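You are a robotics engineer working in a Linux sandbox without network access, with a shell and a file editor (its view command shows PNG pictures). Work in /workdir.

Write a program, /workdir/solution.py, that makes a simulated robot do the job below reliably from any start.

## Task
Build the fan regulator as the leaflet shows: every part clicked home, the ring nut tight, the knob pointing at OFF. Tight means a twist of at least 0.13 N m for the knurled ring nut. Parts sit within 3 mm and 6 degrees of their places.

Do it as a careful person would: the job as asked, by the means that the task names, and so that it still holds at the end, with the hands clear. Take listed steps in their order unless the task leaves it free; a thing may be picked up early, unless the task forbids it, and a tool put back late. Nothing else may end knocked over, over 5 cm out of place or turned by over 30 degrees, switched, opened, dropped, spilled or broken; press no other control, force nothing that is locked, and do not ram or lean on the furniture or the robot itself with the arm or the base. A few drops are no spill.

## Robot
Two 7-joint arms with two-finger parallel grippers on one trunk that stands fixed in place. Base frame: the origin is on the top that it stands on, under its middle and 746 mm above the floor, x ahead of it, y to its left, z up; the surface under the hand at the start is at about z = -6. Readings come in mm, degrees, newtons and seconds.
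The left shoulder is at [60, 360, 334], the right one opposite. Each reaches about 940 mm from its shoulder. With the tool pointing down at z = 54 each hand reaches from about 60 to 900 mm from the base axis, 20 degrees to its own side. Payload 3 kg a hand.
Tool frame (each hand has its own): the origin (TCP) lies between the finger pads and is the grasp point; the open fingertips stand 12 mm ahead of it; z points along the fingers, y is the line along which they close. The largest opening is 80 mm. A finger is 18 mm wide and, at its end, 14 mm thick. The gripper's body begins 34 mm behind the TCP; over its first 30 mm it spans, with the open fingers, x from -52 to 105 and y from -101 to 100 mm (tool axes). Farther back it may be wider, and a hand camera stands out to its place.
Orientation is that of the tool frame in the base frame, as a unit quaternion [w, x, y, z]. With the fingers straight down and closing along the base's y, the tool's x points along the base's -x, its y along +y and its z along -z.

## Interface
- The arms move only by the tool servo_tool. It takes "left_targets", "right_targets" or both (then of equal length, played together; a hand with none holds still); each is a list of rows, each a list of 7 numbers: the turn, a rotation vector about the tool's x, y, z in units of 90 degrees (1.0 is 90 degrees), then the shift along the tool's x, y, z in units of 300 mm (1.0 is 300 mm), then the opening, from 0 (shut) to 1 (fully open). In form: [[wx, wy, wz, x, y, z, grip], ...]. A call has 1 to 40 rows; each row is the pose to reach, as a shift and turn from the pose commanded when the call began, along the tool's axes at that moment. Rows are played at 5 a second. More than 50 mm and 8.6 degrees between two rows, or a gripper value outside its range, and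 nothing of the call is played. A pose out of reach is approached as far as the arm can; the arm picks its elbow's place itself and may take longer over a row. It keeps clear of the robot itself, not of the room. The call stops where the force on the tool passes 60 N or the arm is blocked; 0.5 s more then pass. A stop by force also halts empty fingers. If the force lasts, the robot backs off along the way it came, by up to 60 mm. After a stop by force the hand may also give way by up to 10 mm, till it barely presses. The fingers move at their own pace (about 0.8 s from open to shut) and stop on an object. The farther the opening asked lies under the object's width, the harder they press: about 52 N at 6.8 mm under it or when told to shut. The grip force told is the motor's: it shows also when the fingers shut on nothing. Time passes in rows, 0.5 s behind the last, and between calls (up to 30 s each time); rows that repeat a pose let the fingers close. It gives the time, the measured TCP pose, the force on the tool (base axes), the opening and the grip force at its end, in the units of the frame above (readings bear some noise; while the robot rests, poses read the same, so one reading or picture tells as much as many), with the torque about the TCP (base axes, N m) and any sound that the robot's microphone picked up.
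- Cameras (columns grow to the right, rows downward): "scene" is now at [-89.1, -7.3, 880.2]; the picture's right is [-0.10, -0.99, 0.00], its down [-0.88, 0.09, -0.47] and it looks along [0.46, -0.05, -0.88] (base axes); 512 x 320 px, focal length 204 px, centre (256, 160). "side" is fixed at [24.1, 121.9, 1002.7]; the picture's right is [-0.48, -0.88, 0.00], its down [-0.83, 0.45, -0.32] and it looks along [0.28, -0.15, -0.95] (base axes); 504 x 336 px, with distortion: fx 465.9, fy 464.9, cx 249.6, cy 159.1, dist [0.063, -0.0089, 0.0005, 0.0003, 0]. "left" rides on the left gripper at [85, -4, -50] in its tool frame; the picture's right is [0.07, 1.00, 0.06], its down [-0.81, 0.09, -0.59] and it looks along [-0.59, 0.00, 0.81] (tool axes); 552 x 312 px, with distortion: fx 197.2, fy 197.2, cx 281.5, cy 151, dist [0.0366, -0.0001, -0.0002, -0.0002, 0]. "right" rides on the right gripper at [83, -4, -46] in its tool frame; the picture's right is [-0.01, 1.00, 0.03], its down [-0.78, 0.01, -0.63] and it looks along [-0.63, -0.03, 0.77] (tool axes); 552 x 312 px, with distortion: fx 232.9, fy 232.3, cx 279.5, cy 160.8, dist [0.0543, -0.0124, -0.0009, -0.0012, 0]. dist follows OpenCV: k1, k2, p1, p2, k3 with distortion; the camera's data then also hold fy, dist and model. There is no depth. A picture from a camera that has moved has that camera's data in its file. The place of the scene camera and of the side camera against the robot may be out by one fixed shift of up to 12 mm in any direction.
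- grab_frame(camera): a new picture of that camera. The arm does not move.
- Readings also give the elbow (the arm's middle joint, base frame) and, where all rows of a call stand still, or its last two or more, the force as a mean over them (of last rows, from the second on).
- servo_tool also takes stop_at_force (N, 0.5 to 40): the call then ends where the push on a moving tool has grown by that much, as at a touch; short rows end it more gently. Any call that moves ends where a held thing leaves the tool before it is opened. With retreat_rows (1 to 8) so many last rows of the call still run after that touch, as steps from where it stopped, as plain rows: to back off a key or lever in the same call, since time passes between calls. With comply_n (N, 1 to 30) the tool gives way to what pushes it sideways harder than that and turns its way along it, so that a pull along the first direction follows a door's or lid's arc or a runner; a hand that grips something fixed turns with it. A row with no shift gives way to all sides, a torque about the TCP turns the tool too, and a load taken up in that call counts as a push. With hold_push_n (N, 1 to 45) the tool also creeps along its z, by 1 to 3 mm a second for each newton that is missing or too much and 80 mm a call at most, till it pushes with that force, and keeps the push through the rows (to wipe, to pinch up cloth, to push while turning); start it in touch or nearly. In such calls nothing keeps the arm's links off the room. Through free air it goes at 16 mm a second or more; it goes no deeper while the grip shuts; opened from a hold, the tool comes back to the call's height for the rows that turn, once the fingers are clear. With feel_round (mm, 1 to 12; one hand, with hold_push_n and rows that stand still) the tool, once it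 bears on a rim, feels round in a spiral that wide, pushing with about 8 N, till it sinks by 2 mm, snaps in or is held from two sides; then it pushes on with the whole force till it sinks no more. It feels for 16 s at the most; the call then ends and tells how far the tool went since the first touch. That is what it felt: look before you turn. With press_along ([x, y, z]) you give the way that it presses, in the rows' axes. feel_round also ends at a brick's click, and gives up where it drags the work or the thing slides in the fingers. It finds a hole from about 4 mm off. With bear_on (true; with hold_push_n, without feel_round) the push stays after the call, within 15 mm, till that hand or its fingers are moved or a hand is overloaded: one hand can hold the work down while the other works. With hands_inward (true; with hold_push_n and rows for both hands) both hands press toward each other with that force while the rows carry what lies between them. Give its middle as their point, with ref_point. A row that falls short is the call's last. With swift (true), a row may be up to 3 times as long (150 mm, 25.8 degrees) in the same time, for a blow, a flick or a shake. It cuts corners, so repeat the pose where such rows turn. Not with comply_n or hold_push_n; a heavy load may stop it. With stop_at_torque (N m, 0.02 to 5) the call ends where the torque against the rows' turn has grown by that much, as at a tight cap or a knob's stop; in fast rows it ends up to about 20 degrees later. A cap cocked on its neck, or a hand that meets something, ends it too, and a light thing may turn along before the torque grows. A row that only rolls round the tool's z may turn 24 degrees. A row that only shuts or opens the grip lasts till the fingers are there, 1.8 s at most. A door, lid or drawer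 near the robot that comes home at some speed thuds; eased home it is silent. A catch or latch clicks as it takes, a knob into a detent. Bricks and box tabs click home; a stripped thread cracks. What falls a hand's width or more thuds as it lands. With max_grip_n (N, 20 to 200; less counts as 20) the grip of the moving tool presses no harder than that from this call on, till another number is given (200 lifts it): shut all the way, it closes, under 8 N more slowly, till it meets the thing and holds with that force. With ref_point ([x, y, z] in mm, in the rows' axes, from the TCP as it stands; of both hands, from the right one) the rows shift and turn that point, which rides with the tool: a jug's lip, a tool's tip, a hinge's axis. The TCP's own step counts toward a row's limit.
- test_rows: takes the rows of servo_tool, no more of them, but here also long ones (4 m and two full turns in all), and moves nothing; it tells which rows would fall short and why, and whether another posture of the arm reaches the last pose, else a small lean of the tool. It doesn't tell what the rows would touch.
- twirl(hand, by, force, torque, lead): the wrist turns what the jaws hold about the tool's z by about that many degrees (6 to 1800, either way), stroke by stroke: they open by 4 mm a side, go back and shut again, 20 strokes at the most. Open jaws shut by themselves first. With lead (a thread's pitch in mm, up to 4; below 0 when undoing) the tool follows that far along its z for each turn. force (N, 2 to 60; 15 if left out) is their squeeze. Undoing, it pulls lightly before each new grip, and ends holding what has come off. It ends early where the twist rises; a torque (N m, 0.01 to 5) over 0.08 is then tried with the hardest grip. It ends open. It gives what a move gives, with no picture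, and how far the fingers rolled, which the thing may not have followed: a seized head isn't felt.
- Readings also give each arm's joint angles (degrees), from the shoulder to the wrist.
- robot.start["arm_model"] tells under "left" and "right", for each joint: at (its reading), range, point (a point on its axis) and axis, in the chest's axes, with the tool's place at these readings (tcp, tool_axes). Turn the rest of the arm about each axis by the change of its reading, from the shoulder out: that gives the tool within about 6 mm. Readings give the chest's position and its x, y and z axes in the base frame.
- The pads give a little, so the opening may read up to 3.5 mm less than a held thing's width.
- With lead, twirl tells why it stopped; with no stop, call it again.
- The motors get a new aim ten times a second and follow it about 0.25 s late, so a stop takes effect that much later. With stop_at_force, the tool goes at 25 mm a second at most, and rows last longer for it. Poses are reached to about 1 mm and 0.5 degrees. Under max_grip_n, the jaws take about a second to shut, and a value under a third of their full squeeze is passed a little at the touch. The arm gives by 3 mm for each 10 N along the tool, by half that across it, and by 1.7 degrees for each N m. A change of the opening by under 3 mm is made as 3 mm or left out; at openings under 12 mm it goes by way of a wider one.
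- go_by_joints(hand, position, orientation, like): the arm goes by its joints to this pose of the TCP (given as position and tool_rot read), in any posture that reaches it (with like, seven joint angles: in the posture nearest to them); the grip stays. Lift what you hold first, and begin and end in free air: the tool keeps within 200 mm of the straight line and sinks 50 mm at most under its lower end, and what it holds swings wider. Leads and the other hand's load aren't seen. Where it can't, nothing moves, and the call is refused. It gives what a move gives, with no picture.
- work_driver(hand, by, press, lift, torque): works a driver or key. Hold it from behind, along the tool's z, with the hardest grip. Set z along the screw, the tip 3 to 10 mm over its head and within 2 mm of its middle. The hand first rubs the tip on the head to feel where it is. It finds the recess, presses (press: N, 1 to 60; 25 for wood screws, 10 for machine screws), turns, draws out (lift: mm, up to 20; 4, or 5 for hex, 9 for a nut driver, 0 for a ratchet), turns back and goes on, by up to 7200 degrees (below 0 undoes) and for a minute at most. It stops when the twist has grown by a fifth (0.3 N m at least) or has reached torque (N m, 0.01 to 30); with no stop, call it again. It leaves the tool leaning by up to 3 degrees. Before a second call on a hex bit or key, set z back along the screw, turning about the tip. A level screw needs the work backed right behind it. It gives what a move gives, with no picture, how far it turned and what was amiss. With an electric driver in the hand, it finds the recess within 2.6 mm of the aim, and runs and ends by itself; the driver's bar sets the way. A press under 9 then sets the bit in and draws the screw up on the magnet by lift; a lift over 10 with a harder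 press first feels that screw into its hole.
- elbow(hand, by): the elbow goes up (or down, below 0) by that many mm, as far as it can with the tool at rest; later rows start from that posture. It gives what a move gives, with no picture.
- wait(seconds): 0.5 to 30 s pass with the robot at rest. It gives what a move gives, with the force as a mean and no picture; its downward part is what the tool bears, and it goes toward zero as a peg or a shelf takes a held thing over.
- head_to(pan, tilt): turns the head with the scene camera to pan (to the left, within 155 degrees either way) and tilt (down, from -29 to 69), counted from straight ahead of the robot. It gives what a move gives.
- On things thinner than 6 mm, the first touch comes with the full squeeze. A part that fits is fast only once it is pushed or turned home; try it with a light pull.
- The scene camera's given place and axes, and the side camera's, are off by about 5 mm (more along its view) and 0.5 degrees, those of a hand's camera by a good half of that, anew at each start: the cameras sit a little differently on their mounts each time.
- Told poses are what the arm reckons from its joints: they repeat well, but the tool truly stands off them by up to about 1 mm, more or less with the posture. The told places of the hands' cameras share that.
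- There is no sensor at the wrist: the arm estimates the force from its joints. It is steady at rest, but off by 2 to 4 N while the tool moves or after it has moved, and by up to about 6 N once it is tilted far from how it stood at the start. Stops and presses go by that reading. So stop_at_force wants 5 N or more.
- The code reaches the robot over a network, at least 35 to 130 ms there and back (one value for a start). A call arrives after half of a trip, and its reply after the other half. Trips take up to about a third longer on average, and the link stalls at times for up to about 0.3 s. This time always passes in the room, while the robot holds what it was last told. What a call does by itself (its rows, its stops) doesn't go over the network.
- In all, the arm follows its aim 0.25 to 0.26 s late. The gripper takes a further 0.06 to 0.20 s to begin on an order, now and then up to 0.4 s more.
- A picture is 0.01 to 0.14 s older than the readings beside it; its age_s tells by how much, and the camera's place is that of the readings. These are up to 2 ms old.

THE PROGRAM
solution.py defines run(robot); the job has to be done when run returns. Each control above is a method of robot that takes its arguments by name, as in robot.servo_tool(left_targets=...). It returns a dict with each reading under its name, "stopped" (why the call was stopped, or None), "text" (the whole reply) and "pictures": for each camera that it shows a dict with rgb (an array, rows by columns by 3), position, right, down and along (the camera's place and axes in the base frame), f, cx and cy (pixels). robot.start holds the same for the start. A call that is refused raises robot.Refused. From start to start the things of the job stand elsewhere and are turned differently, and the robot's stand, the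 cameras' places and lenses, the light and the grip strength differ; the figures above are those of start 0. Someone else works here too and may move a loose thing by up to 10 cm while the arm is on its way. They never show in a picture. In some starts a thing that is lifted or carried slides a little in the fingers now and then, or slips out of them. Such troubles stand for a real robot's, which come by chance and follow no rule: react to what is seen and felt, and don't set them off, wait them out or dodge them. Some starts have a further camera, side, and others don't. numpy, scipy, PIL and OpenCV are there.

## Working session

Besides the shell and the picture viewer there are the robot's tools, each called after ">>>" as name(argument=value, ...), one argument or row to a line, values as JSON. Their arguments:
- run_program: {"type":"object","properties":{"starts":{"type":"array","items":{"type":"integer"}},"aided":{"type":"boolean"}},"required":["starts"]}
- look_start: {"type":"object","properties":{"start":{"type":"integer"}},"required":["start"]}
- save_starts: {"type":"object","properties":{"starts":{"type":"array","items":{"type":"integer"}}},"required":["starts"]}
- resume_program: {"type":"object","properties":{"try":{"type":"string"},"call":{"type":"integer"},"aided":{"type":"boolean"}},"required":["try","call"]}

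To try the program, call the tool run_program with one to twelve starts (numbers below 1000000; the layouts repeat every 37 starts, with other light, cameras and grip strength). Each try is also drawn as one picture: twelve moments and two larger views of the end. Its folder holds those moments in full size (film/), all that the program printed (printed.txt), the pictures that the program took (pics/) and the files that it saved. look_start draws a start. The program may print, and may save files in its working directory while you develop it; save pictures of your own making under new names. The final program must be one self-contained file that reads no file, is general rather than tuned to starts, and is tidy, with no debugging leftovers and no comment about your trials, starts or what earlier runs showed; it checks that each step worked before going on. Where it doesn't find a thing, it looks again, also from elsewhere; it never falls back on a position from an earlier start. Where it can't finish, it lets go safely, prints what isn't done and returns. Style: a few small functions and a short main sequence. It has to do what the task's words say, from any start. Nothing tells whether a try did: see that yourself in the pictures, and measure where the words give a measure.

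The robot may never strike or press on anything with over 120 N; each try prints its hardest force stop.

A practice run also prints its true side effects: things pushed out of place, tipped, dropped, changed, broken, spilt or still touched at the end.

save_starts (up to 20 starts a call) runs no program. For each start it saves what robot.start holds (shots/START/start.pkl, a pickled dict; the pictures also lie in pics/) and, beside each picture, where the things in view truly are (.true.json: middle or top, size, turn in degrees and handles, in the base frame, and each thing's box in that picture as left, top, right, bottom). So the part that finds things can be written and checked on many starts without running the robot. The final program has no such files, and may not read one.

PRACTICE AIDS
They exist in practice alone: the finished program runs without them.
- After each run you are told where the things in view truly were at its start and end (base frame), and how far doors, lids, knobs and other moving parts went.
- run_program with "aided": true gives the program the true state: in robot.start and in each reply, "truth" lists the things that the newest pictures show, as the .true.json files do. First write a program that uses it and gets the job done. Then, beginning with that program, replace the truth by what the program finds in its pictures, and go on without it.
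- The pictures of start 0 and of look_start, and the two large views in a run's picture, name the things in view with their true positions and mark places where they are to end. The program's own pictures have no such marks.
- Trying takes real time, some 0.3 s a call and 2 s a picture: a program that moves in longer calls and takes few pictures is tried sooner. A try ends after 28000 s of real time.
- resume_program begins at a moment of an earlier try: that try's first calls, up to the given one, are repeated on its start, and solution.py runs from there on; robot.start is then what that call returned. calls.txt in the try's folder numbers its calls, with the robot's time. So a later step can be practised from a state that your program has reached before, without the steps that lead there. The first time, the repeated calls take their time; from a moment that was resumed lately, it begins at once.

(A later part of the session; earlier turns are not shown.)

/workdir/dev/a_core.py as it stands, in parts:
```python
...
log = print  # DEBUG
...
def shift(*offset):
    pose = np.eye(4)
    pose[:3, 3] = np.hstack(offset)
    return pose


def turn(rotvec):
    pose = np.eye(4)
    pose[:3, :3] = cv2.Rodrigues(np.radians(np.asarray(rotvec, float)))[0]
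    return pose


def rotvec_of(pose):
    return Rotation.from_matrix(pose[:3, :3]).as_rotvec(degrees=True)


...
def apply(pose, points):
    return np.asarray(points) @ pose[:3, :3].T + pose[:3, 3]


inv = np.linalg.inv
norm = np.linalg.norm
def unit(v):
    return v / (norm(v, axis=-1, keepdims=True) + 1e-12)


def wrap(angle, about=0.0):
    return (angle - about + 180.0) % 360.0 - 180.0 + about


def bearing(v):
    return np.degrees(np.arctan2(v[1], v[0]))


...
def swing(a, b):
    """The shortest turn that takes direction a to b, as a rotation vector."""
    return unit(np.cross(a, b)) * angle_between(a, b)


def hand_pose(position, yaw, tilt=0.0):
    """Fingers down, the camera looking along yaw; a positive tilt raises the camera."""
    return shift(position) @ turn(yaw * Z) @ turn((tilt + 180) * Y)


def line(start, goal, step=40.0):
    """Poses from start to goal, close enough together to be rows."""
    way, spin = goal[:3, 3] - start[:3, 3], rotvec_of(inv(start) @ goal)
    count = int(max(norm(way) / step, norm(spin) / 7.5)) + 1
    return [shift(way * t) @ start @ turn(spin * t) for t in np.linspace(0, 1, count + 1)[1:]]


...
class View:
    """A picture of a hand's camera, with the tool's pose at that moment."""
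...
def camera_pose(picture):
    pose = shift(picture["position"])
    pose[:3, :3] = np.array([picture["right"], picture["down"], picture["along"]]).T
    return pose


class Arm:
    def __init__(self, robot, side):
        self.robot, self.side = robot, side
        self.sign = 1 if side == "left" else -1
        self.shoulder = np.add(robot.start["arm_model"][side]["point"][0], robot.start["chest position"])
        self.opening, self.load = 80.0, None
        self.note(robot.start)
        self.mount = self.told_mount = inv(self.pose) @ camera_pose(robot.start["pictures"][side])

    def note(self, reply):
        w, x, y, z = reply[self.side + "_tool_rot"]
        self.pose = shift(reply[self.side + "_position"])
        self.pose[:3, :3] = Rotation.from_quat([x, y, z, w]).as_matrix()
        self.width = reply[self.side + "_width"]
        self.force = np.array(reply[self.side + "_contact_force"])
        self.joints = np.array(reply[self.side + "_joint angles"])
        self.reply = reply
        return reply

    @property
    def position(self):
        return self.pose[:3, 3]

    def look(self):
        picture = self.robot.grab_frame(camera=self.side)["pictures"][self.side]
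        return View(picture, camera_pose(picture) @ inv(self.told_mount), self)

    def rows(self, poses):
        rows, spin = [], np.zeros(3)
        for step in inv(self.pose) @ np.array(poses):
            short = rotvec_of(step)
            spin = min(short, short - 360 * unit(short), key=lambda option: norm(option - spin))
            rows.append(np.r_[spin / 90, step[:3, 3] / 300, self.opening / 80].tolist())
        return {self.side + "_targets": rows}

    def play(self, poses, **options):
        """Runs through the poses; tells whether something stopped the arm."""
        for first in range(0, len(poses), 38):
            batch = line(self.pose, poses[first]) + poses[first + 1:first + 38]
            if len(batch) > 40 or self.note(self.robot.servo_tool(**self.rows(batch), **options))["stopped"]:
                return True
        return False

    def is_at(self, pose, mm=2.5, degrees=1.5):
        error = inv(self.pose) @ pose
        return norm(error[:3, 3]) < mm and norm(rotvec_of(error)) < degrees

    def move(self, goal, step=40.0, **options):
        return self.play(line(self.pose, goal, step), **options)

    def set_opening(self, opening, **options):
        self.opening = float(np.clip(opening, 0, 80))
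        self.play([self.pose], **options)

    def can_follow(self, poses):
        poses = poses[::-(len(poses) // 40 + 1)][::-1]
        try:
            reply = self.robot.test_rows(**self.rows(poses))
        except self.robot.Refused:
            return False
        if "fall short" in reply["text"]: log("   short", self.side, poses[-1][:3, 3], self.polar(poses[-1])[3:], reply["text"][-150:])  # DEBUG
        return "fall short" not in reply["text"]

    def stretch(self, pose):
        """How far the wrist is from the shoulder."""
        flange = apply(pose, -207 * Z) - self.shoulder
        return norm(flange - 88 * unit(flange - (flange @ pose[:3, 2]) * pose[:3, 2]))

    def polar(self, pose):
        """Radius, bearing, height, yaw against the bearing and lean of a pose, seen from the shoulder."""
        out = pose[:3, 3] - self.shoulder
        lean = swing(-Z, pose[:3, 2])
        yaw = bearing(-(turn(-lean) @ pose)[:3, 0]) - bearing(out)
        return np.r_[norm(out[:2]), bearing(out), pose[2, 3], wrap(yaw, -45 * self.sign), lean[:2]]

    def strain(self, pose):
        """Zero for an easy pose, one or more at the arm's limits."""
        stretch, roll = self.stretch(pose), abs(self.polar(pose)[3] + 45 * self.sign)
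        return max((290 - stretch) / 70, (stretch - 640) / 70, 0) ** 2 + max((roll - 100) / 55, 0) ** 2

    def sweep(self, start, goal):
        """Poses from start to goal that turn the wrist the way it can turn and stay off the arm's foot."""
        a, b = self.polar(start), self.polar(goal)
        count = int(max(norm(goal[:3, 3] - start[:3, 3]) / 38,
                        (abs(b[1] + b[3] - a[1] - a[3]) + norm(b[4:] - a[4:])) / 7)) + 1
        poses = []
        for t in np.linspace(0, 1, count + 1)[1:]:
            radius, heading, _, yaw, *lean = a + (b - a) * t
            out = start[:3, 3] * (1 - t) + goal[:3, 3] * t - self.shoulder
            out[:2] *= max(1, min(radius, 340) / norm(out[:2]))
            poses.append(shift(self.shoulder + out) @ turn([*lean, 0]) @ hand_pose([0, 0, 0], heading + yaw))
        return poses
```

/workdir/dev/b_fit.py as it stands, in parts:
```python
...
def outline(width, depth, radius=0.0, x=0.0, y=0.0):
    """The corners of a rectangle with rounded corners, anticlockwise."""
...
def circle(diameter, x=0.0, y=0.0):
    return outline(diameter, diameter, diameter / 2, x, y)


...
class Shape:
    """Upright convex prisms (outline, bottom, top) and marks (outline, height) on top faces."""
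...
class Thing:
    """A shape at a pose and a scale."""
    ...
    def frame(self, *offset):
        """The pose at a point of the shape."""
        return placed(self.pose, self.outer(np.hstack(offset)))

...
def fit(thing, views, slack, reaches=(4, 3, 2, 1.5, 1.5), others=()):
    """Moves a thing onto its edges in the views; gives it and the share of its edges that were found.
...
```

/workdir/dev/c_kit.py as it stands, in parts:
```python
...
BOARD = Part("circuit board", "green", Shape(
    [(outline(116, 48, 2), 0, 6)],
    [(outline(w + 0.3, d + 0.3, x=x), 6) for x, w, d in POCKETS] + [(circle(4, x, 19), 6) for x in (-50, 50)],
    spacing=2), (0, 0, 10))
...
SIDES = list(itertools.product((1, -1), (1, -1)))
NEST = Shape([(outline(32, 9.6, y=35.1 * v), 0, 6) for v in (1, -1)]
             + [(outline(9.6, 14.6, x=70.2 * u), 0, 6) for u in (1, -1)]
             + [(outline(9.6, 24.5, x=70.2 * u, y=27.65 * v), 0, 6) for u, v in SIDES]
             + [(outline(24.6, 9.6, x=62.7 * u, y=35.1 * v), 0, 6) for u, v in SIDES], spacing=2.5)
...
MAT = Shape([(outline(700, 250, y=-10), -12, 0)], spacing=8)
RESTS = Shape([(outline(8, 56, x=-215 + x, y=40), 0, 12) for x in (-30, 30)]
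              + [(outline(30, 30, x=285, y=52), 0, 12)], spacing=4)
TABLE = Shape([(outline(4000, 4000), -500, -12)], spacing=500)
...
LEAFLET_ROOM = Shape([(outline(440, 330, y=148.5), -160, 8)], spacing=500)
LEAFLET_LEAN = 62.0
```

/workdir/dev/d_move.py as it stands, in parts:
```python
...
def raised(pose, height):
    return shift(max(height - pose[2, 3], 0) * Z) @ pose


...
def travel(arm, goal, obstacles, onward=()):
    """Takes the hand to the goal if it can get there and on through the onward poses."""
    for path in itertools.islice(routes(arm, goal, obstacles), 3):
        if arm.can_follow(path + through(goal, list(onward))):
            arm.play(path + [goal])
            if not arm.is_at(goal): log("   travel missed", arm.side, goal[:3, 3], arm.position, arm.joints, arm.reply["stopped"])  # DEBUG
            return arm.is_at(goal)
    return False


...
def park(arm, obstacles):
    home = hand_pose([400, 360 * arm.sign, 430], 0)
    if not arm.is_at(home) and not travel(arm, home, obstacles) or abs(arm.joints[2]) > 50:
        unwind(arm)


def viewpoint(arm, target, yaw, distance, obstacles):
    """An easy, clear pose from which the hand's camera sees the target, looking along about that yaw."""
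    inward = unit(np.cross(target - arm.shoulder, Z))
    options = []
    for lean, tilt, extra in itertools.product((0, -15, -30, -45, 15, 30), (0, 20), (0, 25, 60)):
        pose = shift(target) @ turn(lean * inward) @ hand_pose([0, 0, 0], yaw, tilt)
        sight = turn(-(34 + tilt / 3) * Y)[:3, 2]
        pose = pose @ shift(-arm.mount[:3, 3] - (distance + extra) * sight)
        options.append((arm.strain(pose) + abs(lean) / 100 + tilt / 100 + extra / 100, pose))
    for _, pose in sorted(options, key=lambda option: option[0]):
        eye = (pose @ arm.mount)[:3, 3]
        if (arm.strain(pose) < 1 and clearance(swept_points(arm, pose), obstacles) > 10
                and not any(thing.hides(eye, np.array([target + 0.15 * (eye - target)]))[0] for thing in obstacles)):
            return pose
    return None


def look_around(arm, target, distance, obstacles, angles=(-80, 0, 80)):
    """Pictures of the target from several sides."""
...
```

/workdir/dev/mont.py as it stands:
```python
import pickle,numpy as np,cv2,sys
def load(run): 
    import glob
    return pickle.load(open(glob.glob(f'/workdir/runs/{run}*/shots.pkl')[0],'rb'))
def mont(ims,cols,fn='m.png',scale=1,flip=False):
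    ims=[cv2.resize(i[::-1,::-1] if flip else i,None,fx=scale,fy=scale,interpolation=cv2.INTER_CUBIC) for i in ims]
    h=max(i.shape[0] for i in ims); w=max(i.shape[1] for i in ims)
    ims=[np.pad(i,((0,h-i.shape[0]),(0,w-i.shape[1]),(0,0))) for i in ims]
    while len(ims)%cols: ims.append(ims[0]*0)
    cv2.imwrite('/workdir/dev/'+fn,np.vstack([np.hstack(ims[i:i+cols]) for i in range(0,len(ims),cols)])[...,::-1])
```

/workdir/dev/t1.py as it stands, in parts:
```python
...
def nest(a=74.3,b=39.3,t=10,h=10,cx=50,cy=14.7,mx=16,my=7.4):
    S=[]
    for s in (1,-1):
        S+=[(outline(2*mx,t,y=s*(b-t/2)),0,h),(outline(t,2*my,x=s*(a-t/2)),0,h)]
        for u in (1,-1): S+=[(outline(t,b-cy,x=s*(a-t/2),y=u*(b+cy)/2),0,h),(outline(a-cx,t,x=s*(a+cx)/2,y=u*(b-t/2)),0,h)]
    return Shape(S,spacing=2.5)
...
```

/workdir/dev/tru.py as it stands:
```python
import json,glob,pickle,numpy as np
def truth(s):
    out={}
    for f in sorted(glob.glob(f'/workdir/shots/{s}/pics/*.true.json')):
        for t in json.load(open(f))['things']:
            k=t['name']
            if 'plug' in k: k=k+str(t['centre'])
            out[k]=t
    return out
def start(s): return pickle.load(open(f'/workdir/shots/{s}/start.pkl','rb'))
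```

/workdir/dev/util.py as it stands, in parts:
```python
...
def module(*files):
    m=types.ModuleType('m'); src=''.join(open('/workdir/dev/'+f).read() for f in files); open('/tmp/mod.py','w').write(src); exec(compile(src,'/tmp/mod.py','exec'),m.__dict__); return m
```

View /workdir/dev/m.png

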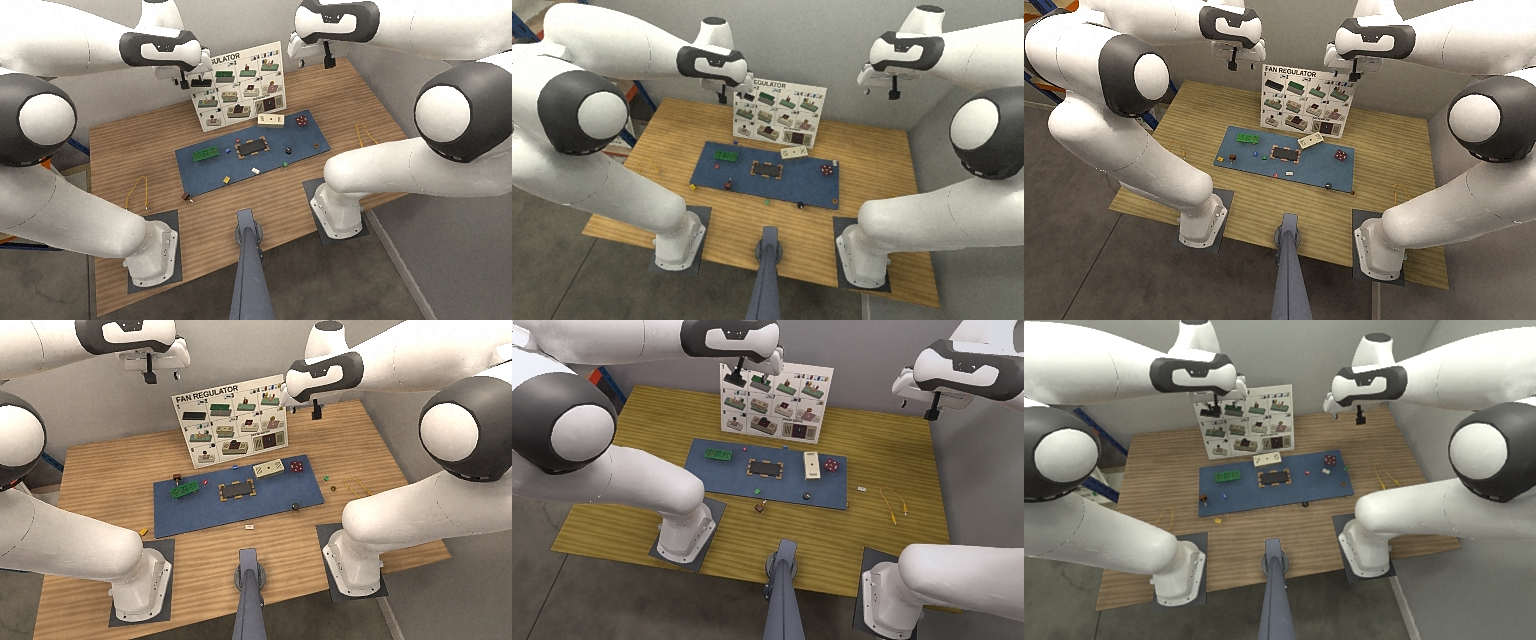

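```bash
cd /workdir/dev; sed -n 1,64p e3.py | cut -c1-220; head -c 5000 /workdir/runs/005_start0/printed.txt; head -c 3000 /workdir/runs/004_start0/printed.txt
```

```text
import pickle,time
np.set_printoptions(suppress=True,linewidth=200,precision=2)
LOG=[]
def snap(arm,tag):
    r=arm.robot.grab_frame(camera=arm.side); p=dict(r['pictures'][arm.side])
    if arm.mount is None: arm.mount=arm.told_mount=inv(arm.pose)@camera_pose(p)
    LOG.append(dict(tag=tag,side=arm.side,pic=p,tool=camera_pose(p)@inv(arm.told_mount),width=arm.width,told=arm.told_mount,mount=arm.mount,truth=r.get('truth'),q=arm.joints))
    return r
def fly(arm,goal,h=None):
    if h is None: wp=arm.sweep(arm.pose,goal)
    else:
        a=placed(arm.pose,[*arm.position[:2],max(h,arm.position[2])]); b=placed(goal,[*goal[:2,3],max(h,goal[2,3])])
        wp=[a]+arm.sweep(a,b)+[goal]
    path=through(arm.pose,wp)
    if not arm.can_follow(path): print('cannot',arm.side,goal[:3,3],arm.polar(goal)); return False
    st=arm.play(path)
    if st or not arm.is_at(goal): print('fly',arm.side,goal[:3,3],arm.position,st,arm.joints)
    return True
def run(robot):
    L,R=Arm(robot,'left'),Arm(robot,'right')
    T={t['name']:t for t in robot.start['truth']}
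    park=lambda a: fly(a,hand_pose([400,360*a.sign,430],0),340 if a.position[2]>230 else 150)
    park(L); park(R)
    for a in (L,R):
        for x,y in ((390,400),(250,400),(250,130),(390,130)):
            g=hand_pose([0,0,0],0,33); g=placed(g,np.array([x,y*a.sign+30,270])-apply(g,[85,0,-50]))
            fly(a,g); snap(a,'survey'); print(a.joints)
        park(a)
    def orbit(a,name,top,yaws,at=(20,0,55),tilt=0):
        c=np.array(T[name]['centre']); c[2]=top
        for yaw in yaws:
            g=hand_pose(c,yaw,tilt)@shift(-np.array(at,float))
            if fly(a,g,None if norm(g[:2,3]-a.position[:2])<90 else 110): snap(a,name)
    zm=T['regulator base']['foot_top_z'][0]
    for a in (L,R):
        s=a.sign
        orbit(a,'regulator base',zm+8,s*np.array([50,-10,-70,-130,-190]),(15,0,60))
        orbit(a,'regulator base',zm+8,s*np.array([-180,-90,0]),(30,0,60),30)
        orbit(a,'regulator base',zm+8,s*np.array([0,-90]),(0,0,150),0)
        if a is L:
            orbit(a,'circuit board',zm+16,[60,0,-60,-120,-180],(15,0,50))
            orbit(a,'circuit board',zm+16,[-100,-10],(30,0,35),30)
            orbit(a,'ceramic resistor',zm+4,[30,-60,-150,-230],(25,0,30))
        else:
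            orbit(a,'regulator cover',zm+32,[-70,0,70,140,200],(15,0,55))
            orbit(a,'regulator cover',zm+32,[105,-70],(30,0,45),30)
            orbit(a,'dial plate',zm+14,[-70,0,70,170],(25,0,35))
            orbit(a,'dial plate',zm+14,[80],(40,0,20),30)
            orbit(a,'terminal block',zm-6,[-80,-30,20,70,120,170],(30,0,30))
            orbit(a,'regulator knob',zm+16,[-50,40,130,220],(30,0,25))
            orbit(a,'medium capacitor',zm+5,[220,130,40,-50],(25,0,35))
            orbit(a,'rotary switch',zm+12,[-30,20,70,120,170,220,260],(25,0,35))
        park(a)
    pickle.dump(LOG,open('shots.pkl','wb'))
    for tilt in (-30,-35,-45):
        fly(L,hand_pose([270,110,100],-160,tilt),150)
        L.move(shift(0,0,-100)@L.pose,4,stop_at_force=6); print('tilt',tilt,L.position,L.joints,L.told_mount[:3,3],L.reply['stopped'])
        L.move(shift(0,0,60)@L.pose)
    fly(L,hand_pose([350,0,90],-20),150)
    rng=np.random.default_rng(0); cmd=L.pose.copy(); rec=[]
    for i in range(90):
        d=shift(rng.normal(0,0.5,3))@turn(rng.normal(0,0.25,3)*(i>=50))
        L.play([L.pose@d]); cmd=cmd@d; rec.append((cmd,L.pose,L.joints))
    pickle.dump(rec,open('rec.pkl','wb'))
[  2.3   4.7 -10.9 135.1  -4.2  73.2  -6.5]
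[ -0.5 -18.2 -12.  160.8 -10.4  69.7  -4.4]
[ 22.5  -9.4   9.5 152.6  19.3  67.   19. ]
[ 17.5   9.8   5.2 128.3  12.2  73.5  16. ]
[  0.9   3.9  -2.1 136.   -0.7  73.3  -0.8]
[  0.4 -19.2  -2.1 161.9  -1.7  70.1  -0.2]
[ 21.1  -4.2  17.5 146.5  22.9  66.3  23.5]
[ 16.4  13.4  12.6 123.5  13.3  73.1  22. ]
fly right [ 400. -360.  430.] [ 397.3 -360.5  428.7] False [  3.6 -40.9  -2.8 141.7  -1.8  79.    2.1]
cannot left [400. 360. 430.] [339.9    0.02 430.    -0.02   0.    -0.  ]
cannot right [361.64 -18.49  73.  ] [455.66  48.56  73.   -98.56  -0.    -0.  ]
cannot right [366.77  -4.4   73.  ] [469.65  49.23  73.   -39.23   0.    -0.  ]
cannot right [357.13   7.1   73.  ] [472.29  51.03  73.    18.97   0.    -0.  ]
cannot right [342.36   4.49  73.  ] [461.08  52.25  73.    77.75   0.     0.  ]
cannot right [337.23  -9.6   73.  ] [446.82  51.67  73.   138.33  -0.     0.  ]
cannot right [296.02  -7.    49.96] [424.66  56.25  49.96 123.75  -0.   -30.  ]
cannot right [352.    48.98  49.96] [502.55  54.49  49.96  35.51 -30.     0.  ]
cannot right [352.  -7. 163.] [458.13  50.42 163.   -50.42   0.    -0.  ]
cannot right [352.  -7. 163.] [458.13  50.42 163.    39.58   0.    -0.  ]
cannot right [ 367.45 -134.17   60.97] [381.46  36.32  60.97  68.68 -28.98  -7.76]
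cannot right [ 396.58 -226.56   60.97] [362.01  21.65  60.97 -91.65  28.19  10.26]
cannot right [ 430.55 -290.49   54.  ] [376.93  10.64  54.   -80.64  -0.    -0.  ]
cannot right [ 447. -267.   54.] [397.94  13.53  54.   -13.53   0.    -0.  ]
fly right [ 429.75 -223.04   16.32] [ 429.4 -223.7   21.3] False [ 37.2  24.1 -10.1 140.9 -30.3  38.7 -25.6]
fly right [ 472.21 -396.54   29.  ] [ 464.6 -376.6  108.2] True [ 23.4   3.9 -25.1 155.9  -5.5  19.9  66.9]
cannot right [287.28 -78.98  46.  ] [ 361.44   51.06   46.   -101.06   -0.     -0.  ]
cannot right [290.98 -36.72  46.  ] [397.35  54.47  46.   -14.47   0.    -0.  ]
cannot right [248.72 -33.02  46.  ] [377.57  60.03  46.    69.97   0.     0.  ]
cannot right [245.02 -75.28  46.  ] [339.58  57.01  46.   162.99  -0.     0.  ]
cannot right [ 298.85 -115.07   45.  ] [342.11  45.74  45.   174.26  -0.     0.  ]
cannot right [301.93 -79.85  45.  ] [370.17  49.21  45.    80.79   0.     0.  ]
cannot right [337.15 -82.93  45.  ] [391.89  45.01  45.    -5.01   0.    -0.  ]
cannot right [ 334.07 -118.15   45.  ] [365.51  41.45  45.   -91.45  -0.    -0.  ]
cannot right [247.65 268.5   52.  ] [ 655.98   73.39   52.   -103.39   -0.     -0.  ]
cannot right [249.49 289.55  52.  ] [676.69  73.75  52.   -53.75   0.    -0.  ]
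cannot right [234.55 304.49  52.  ] [687.11  75.29  52.    -5.29   0.    -0.  ]
cannot right [213.5  302.65  52.  ] [680.27  76.97  52.    43.03   0.     0.  ]
cannot right [201.38 285.34  52.  ] [660.72  77.65  52.    92.35   0.     0.  ]
cannot right [206.85 264.93  52.  ] [642.03  76.79  52.   143.21  -0.     0.  ]
cannot right [221.66 256.38  52.  ] [637.3   75.31  52.   184.69  -0.     0.  ]
tilt -30 [270.3 109.8  26.4] [ -38.4   46.2   57.8  154.5  -41.1   30.5 -100.2] [ 85.64  -4.4  -50.4 ] stopped in row 21 (left hand): the force on the tool changed by as much as was asked; the commanded pose now lies on the row's line, as far along as the tool got
tilt -35 [270.1 108.9  35.4] [ -42.3   49.6   60.6  153.3  -37.1   35.6 -103.9] [ 85.64  -4.4  -50.4 ] stopped in row 18 (left hand): the force on the tool changed by as much as was asked; the commanded pose now lies on the row's line, as far along as the tool got
tilt -45 [270.5 108.9  54.4] [ -47.9   56.3   64.1  150.   -30.2   46.4 -109.8] [ 85.64  -4.4  -50.4 ] stopped in row 14 (left hand): the force on the tool changed by as much as was asked; the commanded pose now lies on the row's line, as far along as the tool got
left go [400 177 340] err [-0.2 -0.1  0. ] [ 0.   -0.23  0.11] f [ 0.2 -0.1 -0.2] w 80.1 q [ 17.5 -29.5  10.  146.4   5.4  62.6  23.8] None t 1.6 []
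right go [ 400 -330  340] err [-0.5  0.3  0.1] [ 0.11 -0.23  0.  ] f [-1.3  1.5 -1.5] w 80.1 q [  2.8 -38.3   2.  153.1   1.5  65.    3.8] None t 2.5 []
left go [360 130 150] err [-1.2 -0.3  0.9] [0.11 0.   0.11] f [-0.1  0.   0.9] w 80.1 q [ 19.6  -8.6  19.2 160.2   5.9  28.2  33.5] None t 4.1 []
right go [345.4 -20.1 255.2] err [ 0.8  -0.37 -1.04] [-0.18  0.26  0.02] f [ 0.6 -0.6  1.1] w 80.1 q [ 98.  -28.3 -50.2 159.4  56.6  10.7 -98.6] None t 7.2 []
left go [350 130 150] err [ 0.3 -0.1 -0.2] [ 0.08  0.24 -0.65] f [-0.5 -0.7  0.2] w 80.1 q [ 29.9  -9.1   9.2 161.4   3.2  27.8 -54.5] None t 10.2 []
left go [350 130 150] err [0.2 0.  0.1] [0.04 0.11 0.48] f [-0.3 -0.6 -1.1] w 80.1 q [ 24.8  -9.4  14.7 161.5   5.3  27.8  -9.9] None t 12.1 []
left go [350  50 215] err [-0.1  0.5 -0.3] [0.   0.   0.16] f [-0.6 -0.7 -0.5] w 20.0 q [ 33.1 -10.8  14.1 149.9   4.   40.6 -46.1] None t 14.7 []
left go [350 130 215] err [0.1 0.6 0.2] [-0.41 -0.08 -0.  ] f [ 0.  -1.7 -0.8] w 20.0 q [ 30.6 -20.4   8.3 159.5   4.9  40.5 -55.3] None t 15.8 []
left go [350 130 215] err [ 0.4 -0.5 -0.5] [ 0.23  0.   -0.11] f [-1.1 -1.1 -0.3] w 80.1 q [ 16.1 -21.4  24.2 158.9  12.7  41.6  29. ] None t 18.8 []
right go [ 400 -330  300] err [-0.8 -0.5  0.8] [ 0.23 -0.11 -0.11] f [-0.1  2.1 -0.5] w 80.1 q [  1.1 -35.9   3.7 157.4   2.8  58.3   2.7] None t 22.2 []
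left go [350 130 150] err [-1.  -0.2  0.5] [-0.23  0.23  0.11] f [-0.7  0.1 -1. ] w 80.1 q [ 14.1 -10.3  26.5 161.5  10.3  28.2  31.3] None t 24.2 []
left go [350 130 150] err [ 0.8 -0.4  0.1] [ 0.23 -0.11 -0.34] f [ 0.  -0.8 -0.6] w 40.0 q [ 13.7 -10.   26.8 161.3   9.1  27.9  31.8] None t 26.0 []
left go [350 130 150] err [-0.2  0.6 -0.1] [ 0.23 -0.11  0.23] f [-0.2 -1.1 -1.3] w 20.0 q [ 13.8 -10.2  26.8 161.5   9.3  27.9  32.1] None t 27.8 []
left go [350 130 150] err [-0.1 -0.2  0.1] [-0.34 -0.11 -0.23] f [-0.7 -0.8 -0.4] w 0.0 q [ 14.1 -10.2  26.4 161.6  10.2  27.6  30.9] None t 29.6 []
20.008605241775513
left go [300  80  60] err [-0.4  0.2  0. ] [-0.11  0.    0.34] f [ 0.1 -0.2 -0.2] w 29.9 q [ 20.5  11.1  23.1 159.8 -23.4  10.7  66.5] None t 31.3 []
left go [300  80  60] err [ 0.9  0.  -0.3] [ 0.46  0.   -0.23] f [-0.1 -0.1 -0.2] w 29.9 q [ 20.8  11.1  22.8 159.4 -23.8  11.5  66.5] None t 32.1 []
left go [300  80  60] err [-0.2  0.2 -0.4] [-0.11  0.   -0.23] f [-0.1 -0.2 -0.5] w 29.9 q [ 20.5  11.1  23.1 159.8 -23.5  10.7  66.1] None t 32.9 []
left go [300  80  60] err [-0.4 -1.   0.9] [-0.11  0.    0.34] f [ 0.3 -0.4 -1.2] w 29.9 q [ 20.4  10.9  23.4 159.8 -22.9  10.9  66.3] None t 33.6 []
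left go [300  80  60] err [-0.1  0.6 -0.8] [-0.11  0.   -0.23] f [-1.4  0.4 -0.4] w 29.9 q [ 20.6  11.2  22.8 159.8 -23.7  10.6  66.2] None t 34.4 []
[299.9  80.4  59.5] [0.0, 0.002, 1.0, -0.001] [-1.1  0.4 -0.4]
[299.9  80.4  59.4] [0.0, 0.002, 1.0, -0.001] [-0.9  0.4 -0.6]
[299.9 
```

```bash
cd /workdir/dev; python - <<'E'
from util import *
M=module('a_core.py')
rec=pickle.load(open('/workdir/runs/005_start0/rec.pkl','rb'))
for c,p,q in rec[:24]+rec[50:90:3]: print(c[:3,3],p[:3,3],p[:3,3]-c[:3,3],M.rotvec_of(p@np.linalg.inv(c)))
E
```

```text
[350.52  -0.14  89.18] [350.6   0.1  89.9] [0.08 0.24 0.72] [-0.11  0.02  0.  ]
[350.07   0.53  89.53] [349.8   1.2  89.8] [-0.27  0.67  0.27] [-0.11  0.02  0.  ]
[351.13   0.03  90.15] [350.6   0.1  91. ] [-0.53  0.07  0.85] [-0.11  0.02  0.  ]
[351.11   0.59  90.21] [350.7   1.1  90.7] [-0.41  0.51  0.49] [-0.11  0.02  0.  ]
[350.71   0.79  90.59] [350.8   1.   90.8] [0.09 0.21 0.21] [-0.11  0.02  0.  ]
[351.15   0.52  90.66] [350.8   1.2  92. ] [-0.35  0.68  1.34] [-0.11  0.02  0.  ]
[351.43   0.35  90.27] [351.5   0.1  91.2] [ 0.07 -0.25  0.93] [-0.11  0.02  0.  ]
[350.93   0.94  90.14] [350.9   1.3  91.3] [-0.03  0.36  1.16] [-0.11  0.02  0.  ]
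[350.31   1.87  89.96] [349.8   2.3  91.1] [-0.51  0.43  1.14] [-0.11  0.02  0.  ]
[350.98   1.83  89.74] [351.    2.1  91.1] [0.02 0.27 1.36] [-0.11  0.02  0.  ]
[350.98   1.2   88.87] [350.9   1.2  90. ] [-0.08 -0.    1.13] [-0.11  0.02  0.  ]
[350.46   2.09  88.56] [350.2   2.4  89.6] [-0.26  0.31  1.04] [-0.11  0.02  0.  ]
[349.87   1.97  87.65] [349.9   2.4  88.5] [0.03 0.43 0.85] [-0.11  0.02  0.  ]
[350.19   2.92  87.55] [350.2   3.4  88.9] [0.01 0.48 1.35] [-0.11  0.02  0.  ]
[350.9    2.99  87.25] [351.1   3.   87.8] [0.2  0.01 0.55] [-0.11  0.02 -0.11]
[351.3    3.69  87.46] [351.2   4.4  88.2] [-0.1   0.71  0.74] [-0.11  0.02  0.  ]
[351.13   3.44  88.14] [351.    3.4  89.2] [-0.13 -0.04  1.06] [-0.11  0.02  0.  ]
[351.02   2.91  87.7 ] [351.    3.4  89.1] [-0.02  0.49  1.4 ] [-0.11  0.02  0.  ]
[352.15   2.7   87.99] [352.    3.4  89. ] [-0.15  0.7   1.01] [-0.11  0.02  0.  ]
[351.69   2.46  87.28] [351.8   2.2  88. ] [ 0.11 -0.26  0.72] [-0.11  0.02  0.  ]
[351.46   3.    87.24] [350.8   3.5  87.7] [-0.66  0.5   0.46] [-0.11  0.02  0.  ]
[352.18   2.87  87.52] [351.9   3.1  88.9] [-0.28  0.23  1.38] [-0.11  0.02  0.  ]
[352.23   3.56  87.53] [352.3   3.4  88.3] [ 0.07 -0.16  0.77] [-0.11  0.02  0.  ]
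[353.56   3.73  87.35] [353.2   4.2  88.3] [-0.36  0.47  0.95] [-0.11  0.02  0.  ]
[352.96   7.66  93.76] [352.1   8.   94.6] [-0.86  0.34  0.84] [ 0.01  0.22 -0.  ]
[352.7    7.2   93.04] [352.1   7.1  94.6] [-0.6  -0.1   1.56] [0.11 0.16 0.47]
[351.51   6.21  91.9 ] [350.9   6.2  93.2] [-0.61 -0.01  1.3 ] [ 0.1  -0.05  0.37]
[349.46   7.37  92.96] [349.    7.3  94. ] [-0.46 -0.07  1.04] [ 0.27 -0.18  0.26]
[350.16   8.55  93.44] [350.5   8.2  93.9] [ 0.34 -0.35  0.46] [ 0.21 -0.17  0.23]
[350.07   8.66  94.57] [350.2   9.   94.9] [0.13 0.34 0.33] [ 0.05 -0.27  0.24]
[350.37   9.16  95.05] [350.2   9.5  95.8] [-0.17  0.34  0.75] [ 0.31 -0.09  0.06]
[352.21   9.28  94.22] [351.6   9.7  94.8] [-0.61  0.42  0.58] [ 0.33 -0.06  0.17]
[351.51  10.21  94.2 ] [351.3   9.7  94.6] [-0.21 -0.51  0.4 ] [ 0.29 -0.23 -0.03]
[352.74  11.24  93.3 ] [352.6  11.6  94.2] [-0.14  0.36  0.9 ] [ 0.21 -0.11  0.06]
[353.01  12.63  95.  ] [352.3  12.6  95.6] [-0.71 -0.03  0.6 ] [ 0.31  0.07 -0.2 ]
[353.82  12.01  93.13] [352.9  12.4  94. ] [-0.92  0.39  0.87] [ 0.03 -0.19 -0.18]
[352.81  13.58  94.23] [352.3  14.2  95.2] [-0.51  0.62  0.97] [-0.05 -0.31  0.26]
[352.99  14.05  94.35] [352.4  13.8  95.1] [-0.59 -0.25  0.75] [ 0.08  0.15 -0.11]
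```

```bash
cd /workdir/dev; python - <<'E'
s=open('a_core.py').read()
i=s.index('class Arm:')
s=s[:i]+'''class Arm:
    EASY_JOINTS = np.array([[-100, -45, -1, 60, -60, 15, -175], [100, 60, 1, 160, 60, 140, 85]])
    LAST_JOINTS = np.array([[-150, -70, -2, 32, -115, -15, -202], [150, 90, 2, 170, 115, 170, 112]])

    def __init__(self, robot, side):
        self.robot, self.side = robot, side
        self.sign = 1 if side == "left" else -1
        model, chest = robot.start["arm_model"][side], robot.start["chest position"]
        self.links = list(zip(np.add(model["point"], chest), np.array(model["axis"]), model["at"]))
        self.shoulder = self.links[0][0]
        self.opening, self.load = 80.0, None
        self.note(robot.start)
        self.first_pose = self.pose
        self.mount = self.told_mount = inv(self.pose) @ camera_pose(robot.start["pictures"][side])

    def note(self, reply):
        w, x, y, z = reply[self.side + "_tool_rot"]
        self.pose = shift(reply[self.side + "_position"])
        self.pose[:3, :3] = Rotation.from_quat([x, y, z, w]).as_matrix()
        self.width = reply[self.side + "_width"]
        self.force = np.array(reply[self.side + "_contact_force"])
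        self.joints = np.array(reply[self.side + "_joint angles"])
        self.elbow = np.array(reply[self.side + "_elbow"])
        self.reply = reply
        return reply

    @property
    def position(self):
        return self.pose[:3, 3]

    def look(self):
        picture = self.robot.grab_frame(camera=self.side)["pictures"][self.side]
        return View(picture, camera_pose(picture) @ inv(self.told_mount), self)

    def rows(self, poses):
        rows, spin = [], np.zeros(3)
        for step in inv(self.pose) @ np.array(poses):
            short = rotvec_of(step)
            spin = min(short, short - 360 * unit(short), key=lambda option: norm(option - spin))
            rows.append(np.r_[spin / 90, step[:3, 3] / 300, self.opening / 80].tolist())
        return {self.side + "_targets": rows}

    def play(self, poses, **options):
        """Runs through the poses; tells whether something stopped the arm."""
        for first in range(0, len(poses), 30):
            batch = line(self.pose, poses[first]) + poses[first + 1:first + 30]
            if self.note(self.robot.servo_tool(**self.rows(batch[:40]), **options))["stopped"]:
                return True
        return False

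    def is_at(self, pose, mm=2.5, degrees=1.5):
        error = inv(self.pose) @ pose
        return norm(error[:3, 3]) < mm and norm(rotvec_of(error)) < degrees

    def move(self, goal, step=40.0, **options):
        return self.play(line(self.pose, goal, step), **options)

    def set_opening(self, opening, **options):
        self.opening = float(np.clip(opening, 0, 80))
        self.play([self.pose], **options)

    def can_follow(self, poses):
        poses = poses[::-(len(poses) // 40 + 1)][::-1]
        try:
            reply = self.robot.test_rows(**self.rows(poses))
        except self.robot.Refused as refusal:
            log("   refused", refusal)  # DEBUG
            return False
        if "fall short" in reply["text"]: log("   short", self.side, poses[-1][:3, 3], self.posture(poses[-1]), reply["text"][-150:])  # DEBUG
        return "fall short" not in reply["text"]

    def raise_elbow(self):
        """The elbow creeps sideways as the wrist turns; this keeps it up and off the walls."""
        out = apply(self.pose, -150 * Z) - self.shoulder
        if abs(self.joints[2]) > 35 or abs(unit(np.cross(out, Z)) @ (self.elbow - self.shoulder)) > 110:
            self.note(self.robot.elbow(hand=self.side, by=150))

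    def forward(self, joints):
        """The tool's pose at these joint angles, and how it moves with each of them."""
        pose, points, axes = np.eye(4), [], []
        for (point, axis, first), angle in zip(self.links, joints):
            points.append(apply(pose, point))
            axes.append(pose[:3, :3] @ axis)
            pose = pose @ shift(point) @ turn((angle - first) * axis) @ shift(-point)
        pose = pose @ self.first_pose
        return pose, np.c_[np.radians(np.cross(axes, pose[:3, 3] - points)), axes].T

    def posture(self, pose):
        """The joint angles that reach the pose with the elbow up, or None."""
        heading = bearing(apply(pose, -150 * Z) - self.shoulder)
        yaw = bearing(-(turn(swing(pose[:3, 2], -Z)) @ pose)[:3, 0])
        joints = np.array([-self.sign * heading, 25, 0, 120, 0, 45, self.sign * (yaw - heading)])
        for _ in range(14):
            reached, slopes = self.forward(joints)
            error = np.r_[pose[:3, 3] - reached[:3, 3], rotvec_of(pose @ inv(reached))]
            if norm(error) < 0.3:
                return np.r_[joints[:6], wrap(joints[6], -45)]
            slopes[:, 2] = 0
            step = np.linalg.solve(slopes.T @ slopes + 1e-3 * np.eye(7), slopes.T @ error)
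            joints = joints + step * min(1, 30 / abs(step).max())
        return None

    def strain(self, pose):
        """Zero for an easy pose, one or more at the arm's limits."""
        joints = self.posture(pose)
        if joints is None:
            return np.inf
        return np.sum(np.maximum((joints - self.EASY_JOINTS) / (self.LAST_JOINTS - self.EASY_JOINTS), 0) ** 2)

    def sweep(self, start, goal):
        """Poses from start to goal with the joints turning evenly, so that none runs into a limit."""
        first, last = self.posture(start), self.posture(goal)
        if first is None or last is None:
            return line(start, goal)
        fine = [self.forward(joints)[0] for joints in np.linspace(first, last, int(abs(last - first).max() / 1.5) + 2)]
        poses = [start]
        for pose, beyond in zip(fine, fine[1:]):
            if len(line(poses[-1], beyond)) > 1:
                poses.append(pose)
        return poses[1:] + [goal]
'''
open('a_core.py','w').write(s)
E
cat > fake.py <<'E'
from util import *
import tru as TR
def arms_of(M,s=3):
    r=types.SimpleNamespace(start=TR.start(s))
    return M.Arm(r,'left'),M.Arm(r,'right')
E
cat > t5.py <<'E'
from fake import *
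import time
M=module('a_core.py','b_fit.py','c_kit.py'); globals().update({k:v for k,v in M.__dict__.items() if k[0]!='_'})
L,R=arms_of(M)
S=load('006_start3')
print('FK err',np.array([norm((L if s['side']=='left' else R).forward(s['q'])[0][:3,3]-s['tool'][:3,3]) for s in S]).max())
t0=time.time();n=0
for r in (130,170,210,250,300,400,500,650,750):
    for lean in ((0,0),(25,0),(45,0),(-25,0),(-50,0),(25,90),(50,90),(25,45),(-25,45),(-50,45)):
        p=shift(60+r,360,20)@turn(lean[1]*Z)@turn(lean[0]*Y)@turn(-lean[1]*Z)@hand_pose([0,0,0],0); q=L.posture(p); n+=2
        print('%5.2f'%min(L.strain(p),99),'%-14s'%('-' if q is None else ' '.join('%d'%x for x in q[3:6])),end='|')
    print(r)
print((time.time()-t0)/n)
t0=time.time(); p=L.sweep(hand_pose([400,360,430],0),hand_pose([350,0,60],-200)); print(len(p),time.time()-t0)
E
python t5.py
```

```text
FK err 1.396100907080656
13.16 191 0 -38     | 5.07 182 0 15      | 0.88 169 0 40      |21.10 181 0 -104    |27.71 165 0 -136    | 4.32 179 102 25    | 1.85 173 63 44     | 3.83 179 64 20     | 8.51 181 -138 31   | 5.32 180 -100 50   |130
 9.64 187 0 -26     | 2.68 176 0 20      | 0.09 162 0 45      |17.55 182 0 -90     |24.36 167 0 -128    | 2.73 175 96 25     | 0.91 169 66 46     | 2.33 175 52 22     | 7.21 176 -137 28   | 5.15 177 -108 53   |170
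 6.41 182 0 -17     | 0.99 169 0 24      | 0.00 156 0 49      |14.17 181 0 -77     |21.10 167 0 -119    | 1.43 170 89 24     | 0.26 164 67 48     | 1.03 170 44 24     | 6.29 171 -134 26   | 4.80 174 -113 53   |210
 3.73 177 0 -11     | 0.11 163 0 28      | 0.00 149 0 53      |10.91 179 0 -65     |18.05 167 0 -109    | 0.53 165 83 25     | 0.02 159 67 50     | 0.20 164 38 27     | 5.05 166 -131 23   | 4.45 170 -116 53   |250
 1.36 169 0 -4      | 0.00 154 0 33      | 0.00 140 0 58      | 7.36 174 0 -54     |14.66 165 0 -98     | 0.09 159 76 25     | 0.02 153 67 51     | 0.00 156 33 30     | 3.50 159 -125 21   | 4.36 164 -118 51   |300
 0.09 153 0 6       | 0.00 136 0 43      | 0.00 120 0 69      | 3.02 161 0 -36     | 9.85 156 0 -79     | 0.00 145 62 28     | 0.01 138 64 54     | 0.00 139 26 38     | 1.45 145 -110 17   | 3.60 150 -118 46   |400
 0.00 134 0 16      | 0.00 115 0 53      | 0.00 95 0 81       | 1.67 145 0 -23     | 6.79 144 0 -63     | 0.00 128 50 33     | 0.00 121 61 57     | 0.00 120 22 47     | 0.32 131 -91 16    | 2.37 134 -114 42   |500
 0.00 101 0 33      | 0.00 72 0 74       |99.00 -             | 0.47 116 0 -5      | 3.66 119 0 -42     | 0.00 97 37 44      | 0.00 88 55 65      | 0.00 81 17 65      | 0.00 107 -58 20    | 0.81 107 -102 36   |650
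 0.00 69 0 49       |99.00 -             |99.00 -             | 0.06 92 0 7        | 2.09 96 0 -28      | 0.02 64 29 57      | 0.32 50 51 75      |99.00 -             | 0.00 84 -40 27     | 0.29 85 -89 35     |750
0.001674505074818929
34 0.028361797332763672
```

```bash
cd /workdir/dev; python - <<'E'
s=open('a_core.py').read()
s=s.replace("LAST_JOINTS = np.array([[-150, -70, -2, 32, -115, -15, -202], [150, 90, 2, 170, 115, 170, 112]])","LAST_JOINTS = np.array([[-150, -70, -2, 32, -115, -25, -203], [150, 90, 2, 173, 115, 170, 113]])")
s=s.replace("[[-100, -45, -1, 60, -60, 15, -175]","[[-100, -45, -1, 60, -60, 10, -175]")
s=s.replace('''        """Zero for an easy pose, one or more at the arm's limits."""''','''        """Zero for an easy pose, about one at a joint's limit, infinite beyond."""''')
s=s.replace('''        return np.sum(np.maximum((joints - self.EASY_JOINTS) / (self.LAST_JOINTS - self.EASY_JOINTS), 0) ** 2)''','''        used = np.maximum((joints - self.EASY_JOINTS) / (self.LAST_JOINTS - self.EASY_JOINTS), 0)
        return np.sum(used ** 2) if used.max() < 1 else np.inf''')
open('a_core.py','w').write(s)
s=open('d_move.py').read()
s=s.replace('''            arm.play(path + [goal])
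''','''            for first in range(0, len(path), 24):
                arm.raise_elbow()
                if arm.play(path[first:first + 24]):
                    return False
            if not arm.is_at(goal, 1.5, 1):
                arm.wait()
''')
s=s.replace("arm.strain(pose) < 1 and","arm.strain(pose) < 1.5 and")
open('d_move.py','w').write(s)
s=open('a_core.py').read()
s=s.replace('''    def set_opening(''','''    def wait(self):
        self.note(self.robot.wait(seconds=0.5))

    def set_opening(''')
open('a_core.py','w').write(s)
s=open('c_kit.py').read()
i=s.index('NEST = '); j=s.index('MAT = ')
s=s[:i]+'''NEST = Shape([(outline(128, 58, 4), 0, 6), (outline(123, 53, 2), 6, 10)]
             + [(circle(3.6, x, 19), 10, 20) for x in (-50, 50)]
             + [(outline(32, 9.6, y=35.1 * v), 0, 6) for v in (1, -1)]
             + [(outline(9.6, 14.6, x=70.2 * u), 0, 6) for u in (1, -1)]
             + [(outline(9.6, 24.5, x=70.2 * u, y=27.65 * v), 0, 6) for u, v in SIDES]
             + [(outline(24.6, 9.6, x=62.7 * u, y=35.1 * v), 0, 6) for u, v in SIDES], spacing=2.5)
'''+s[j:]
open('c_kit.py','w').write(s)
E
cat > dbg.py <<'E'


import pickle,time,traceback,os
np.set_printoptions(suppress=True,linewidth=200,precision=2)
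LOG=[]; TAG=['']; TRUTH={}
_logf=open('log.txt','w')
def log(*a): print(*a,file=_logf,flush=True)
def _look(arm):
    r=arm.robot.grab_frame(camera=arm.side); p=dict(r['pictures'][arm.side])
    v=View(p,camera_pose(p)@inv(arm.told_mount),arm); v.index=len(LOG); v.truth=r.get('truth')
    TRUTH.update({t['name']:t for t in v.truth or []})
    LOG.append(dict(tag=TAG[0],side=arm.side,pic=p,tool=v.tool,width=arm.width,told=arm.told_mount,mount=arm.mount,truth=r.get('truth'),q=arm.joints,t=arm.reply['t']))
    return v
Arm.look=_look
def dump(): pickle.dump(LOG,open('shots.pkl','wb'))
TNAME={'cover':'regulator cover','ring nut':'knurled ring nut','knob':'regulator knob'}
def tru(part): return TRUTH.get(TNAME.get(part.name,part.name))
def brief(t): return t and [t[k] for k in ('centre','yaw','tilt','foot_top_z')]
class Spy:
    def __init__(s,robot): s._r=robot; s.start=robot.start; s.Refused=robot.Refused; s.n=0; s.f=open('spy.txt','w')
    def __getattr__(s,name):
        def call(**kw):
            s.n+=1; r=getattr(s._r,name)(**kw)
            side=kw.get('hand') or ('left' if 'left_targets' in kw else 'right')
            if name not in ('grab_frame','test_rows'):
                extra={k:v for k,v in r.items() if not k.startswith(('left_','right_','chest','head')) and k not in ('text','pictures','truth','t','stopped')}
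                print(s.n,'t%.0f'%r['t'],name,side[0],{k:(len(v) if 'targets' in k else v) for k,v in kw.items() if k!='hand'},*[r[side+k] for k in ('_position','_contact_force','_moment','_width','_grip_force')],np.round(r[side+'_joint angles']).astype(int).tolist(),r['stopped'] or '',extra or '',file=s.f,flush=True)
            return r
        return call
def run(robot):
    TRUTH.update({t['name']:t for t in robot.start.get('truth') or []}); t0=time.time()
    try: run2(Spy(robot))
    except Exception: log(traceback.format_exc()); print('EXC')
    finally: dump(); log('real %.0f cpu %.0f pics %d'%(time.time()-t0,time.process_time(),len(LOG)))
E
cat > e5.py <<'E'
def truth_pose(p):
    t=tru(p); P=shift(t['centre'])@turn(t['yaw']*Z)
    if t['tilt']>45: P=P@turn(90*Y)
    return P@shift(0,0,-(p.shape.high[2])*SC[0]/2)
SC=[1]
def setup(robot,sides=('left','right')):
    arms=[Arm(robot,'left'),Arm(robot,'right')]
    for a in arms: a.move(raised(a.pose,350)); park(a,[])
    T=TRUTH
    b=T['regulator base']; s=SC[0]=T['regulator kit board']['size'][0]/701
    N=shift(*b['centre'][:2],b['foot_top_z'][0])@turn(b['yaw']*Z)
    l=T['fan regulator leaflet']
    obs=[Thing(x,N,s) for x in (TABLE,MAT,NEST,RESTS)]+[Thing(LEAFLET_ROOM,shift(*l['centre'][:2],l['foot_top_z'][0])@turn(l['yaw']*Z)@shift(0,-96,0)@turn(LEAFLET_LEAN*X))]
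    for a in arms:
        if a.side not in sides: continue
        TAG[0]='nest'; vs=[]
        for yaw,tilt,at in ((0,0,(-60,0,220)),(60,35,(0,0,75)),(-90,35,(0,0,75))):
            if travel(a,hand_pose(N[:3,3],bearing(N[:3,3]-a.shoulder)+a.sign*yaw,tilt)@shift(-np.array(at)),obs): vs.append(a.look())
        vs+=look_around(a,N[:3,3]+8*Z,135,obs,(-120,-40,40,120))
        a.nest,q=fit(Thing(NEST,N,s),vs,[5,5,5,.3,.3,2,.03,3,3,3,.3,.3,.3],(12,8,6,4,3,2,1.5,1.5))
        log(a.side,len(vs),q,a.nest.position,rotvec_of(a.nest.pose),a.nest.scale,s,a.mount[:3,3]-a.told_mount[:3,3])
        if len(sides)>1: park(a,obs)
    return arms,obs
def settle(a,goal):
    for _ in range(4):
        if a.is_at(goal,0.6,0.45): break
        a.move(goal)
def run2(robot):
    arms,obs=setup(robot,('left',)); a=arms[0]; s=a.nest.scale
    TAG[0]='board'
    th=Thing(BOARD.shape,truth_pose(BOARD),s)
    vs=look_around(a,th.position,130,obs)
    th,q=fit(th,vs,[3,3,3,.5,.5,3],(6,3,2,1.5,1.5)); log('board',q,th.position,rotvec_of(th.pose),brief(tru(BOARD)))
    seat=a.nest.frame(BOARD.seat)
    G=min([hand_pose([0,0,12.5],y) for y in (0,180)],key=lambda G:a.strain(th.pose@G)+a.strain(seat@G))
    a.opening=62
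    log(travel(a,shift(30*Z)@th.pose@G,obs)); a.move(th.pose@G,10); settle(a,th.pose@G); a.set_opening(0); a.wait(); log('grip',a.width,a.force)
    G=inv(th.pose)@a.pose; G[1,3]=0
    a.move(shift(40*Z)@a.pose); TAG[0]='held'; a.look()
    log(travel(a,shift(22*Z)@seat@G,obs)); settle(a,shift(13*Z)@seat@G); a.look(); log(brief(tru(BOARD)))
    for h in np.arange(12,-16,-1.5):
        a.play([shift(-1.5*Z)@a.pose]); log(h,(inv(seat)@a.pose@inv(G))[:3,3],a.force,a.reply['stopped'])
        if 'click' in a.reply['text']: log(a.reply['text'])
        if a.force[2]>42: break
    a.look(); log(brief(tru(BOARD)))
    a.set_opening(62); a.move(shift(60*Z)@a.pose); TAG[0]='after'; look_around(a,seat[:3,3],130,obs); log(brief(tru(BOARD)))
E
cat > mk.sh <<'E'
#!/bin/bash
cd /workdir/dev; cat "$@" > /workdir/solution.py
E
chmod +x mk.sh; ./mk.sh a_core.py b_fit.py c_kit.py d_move.py dbg.py e5.py
```

```text
(no output)
```

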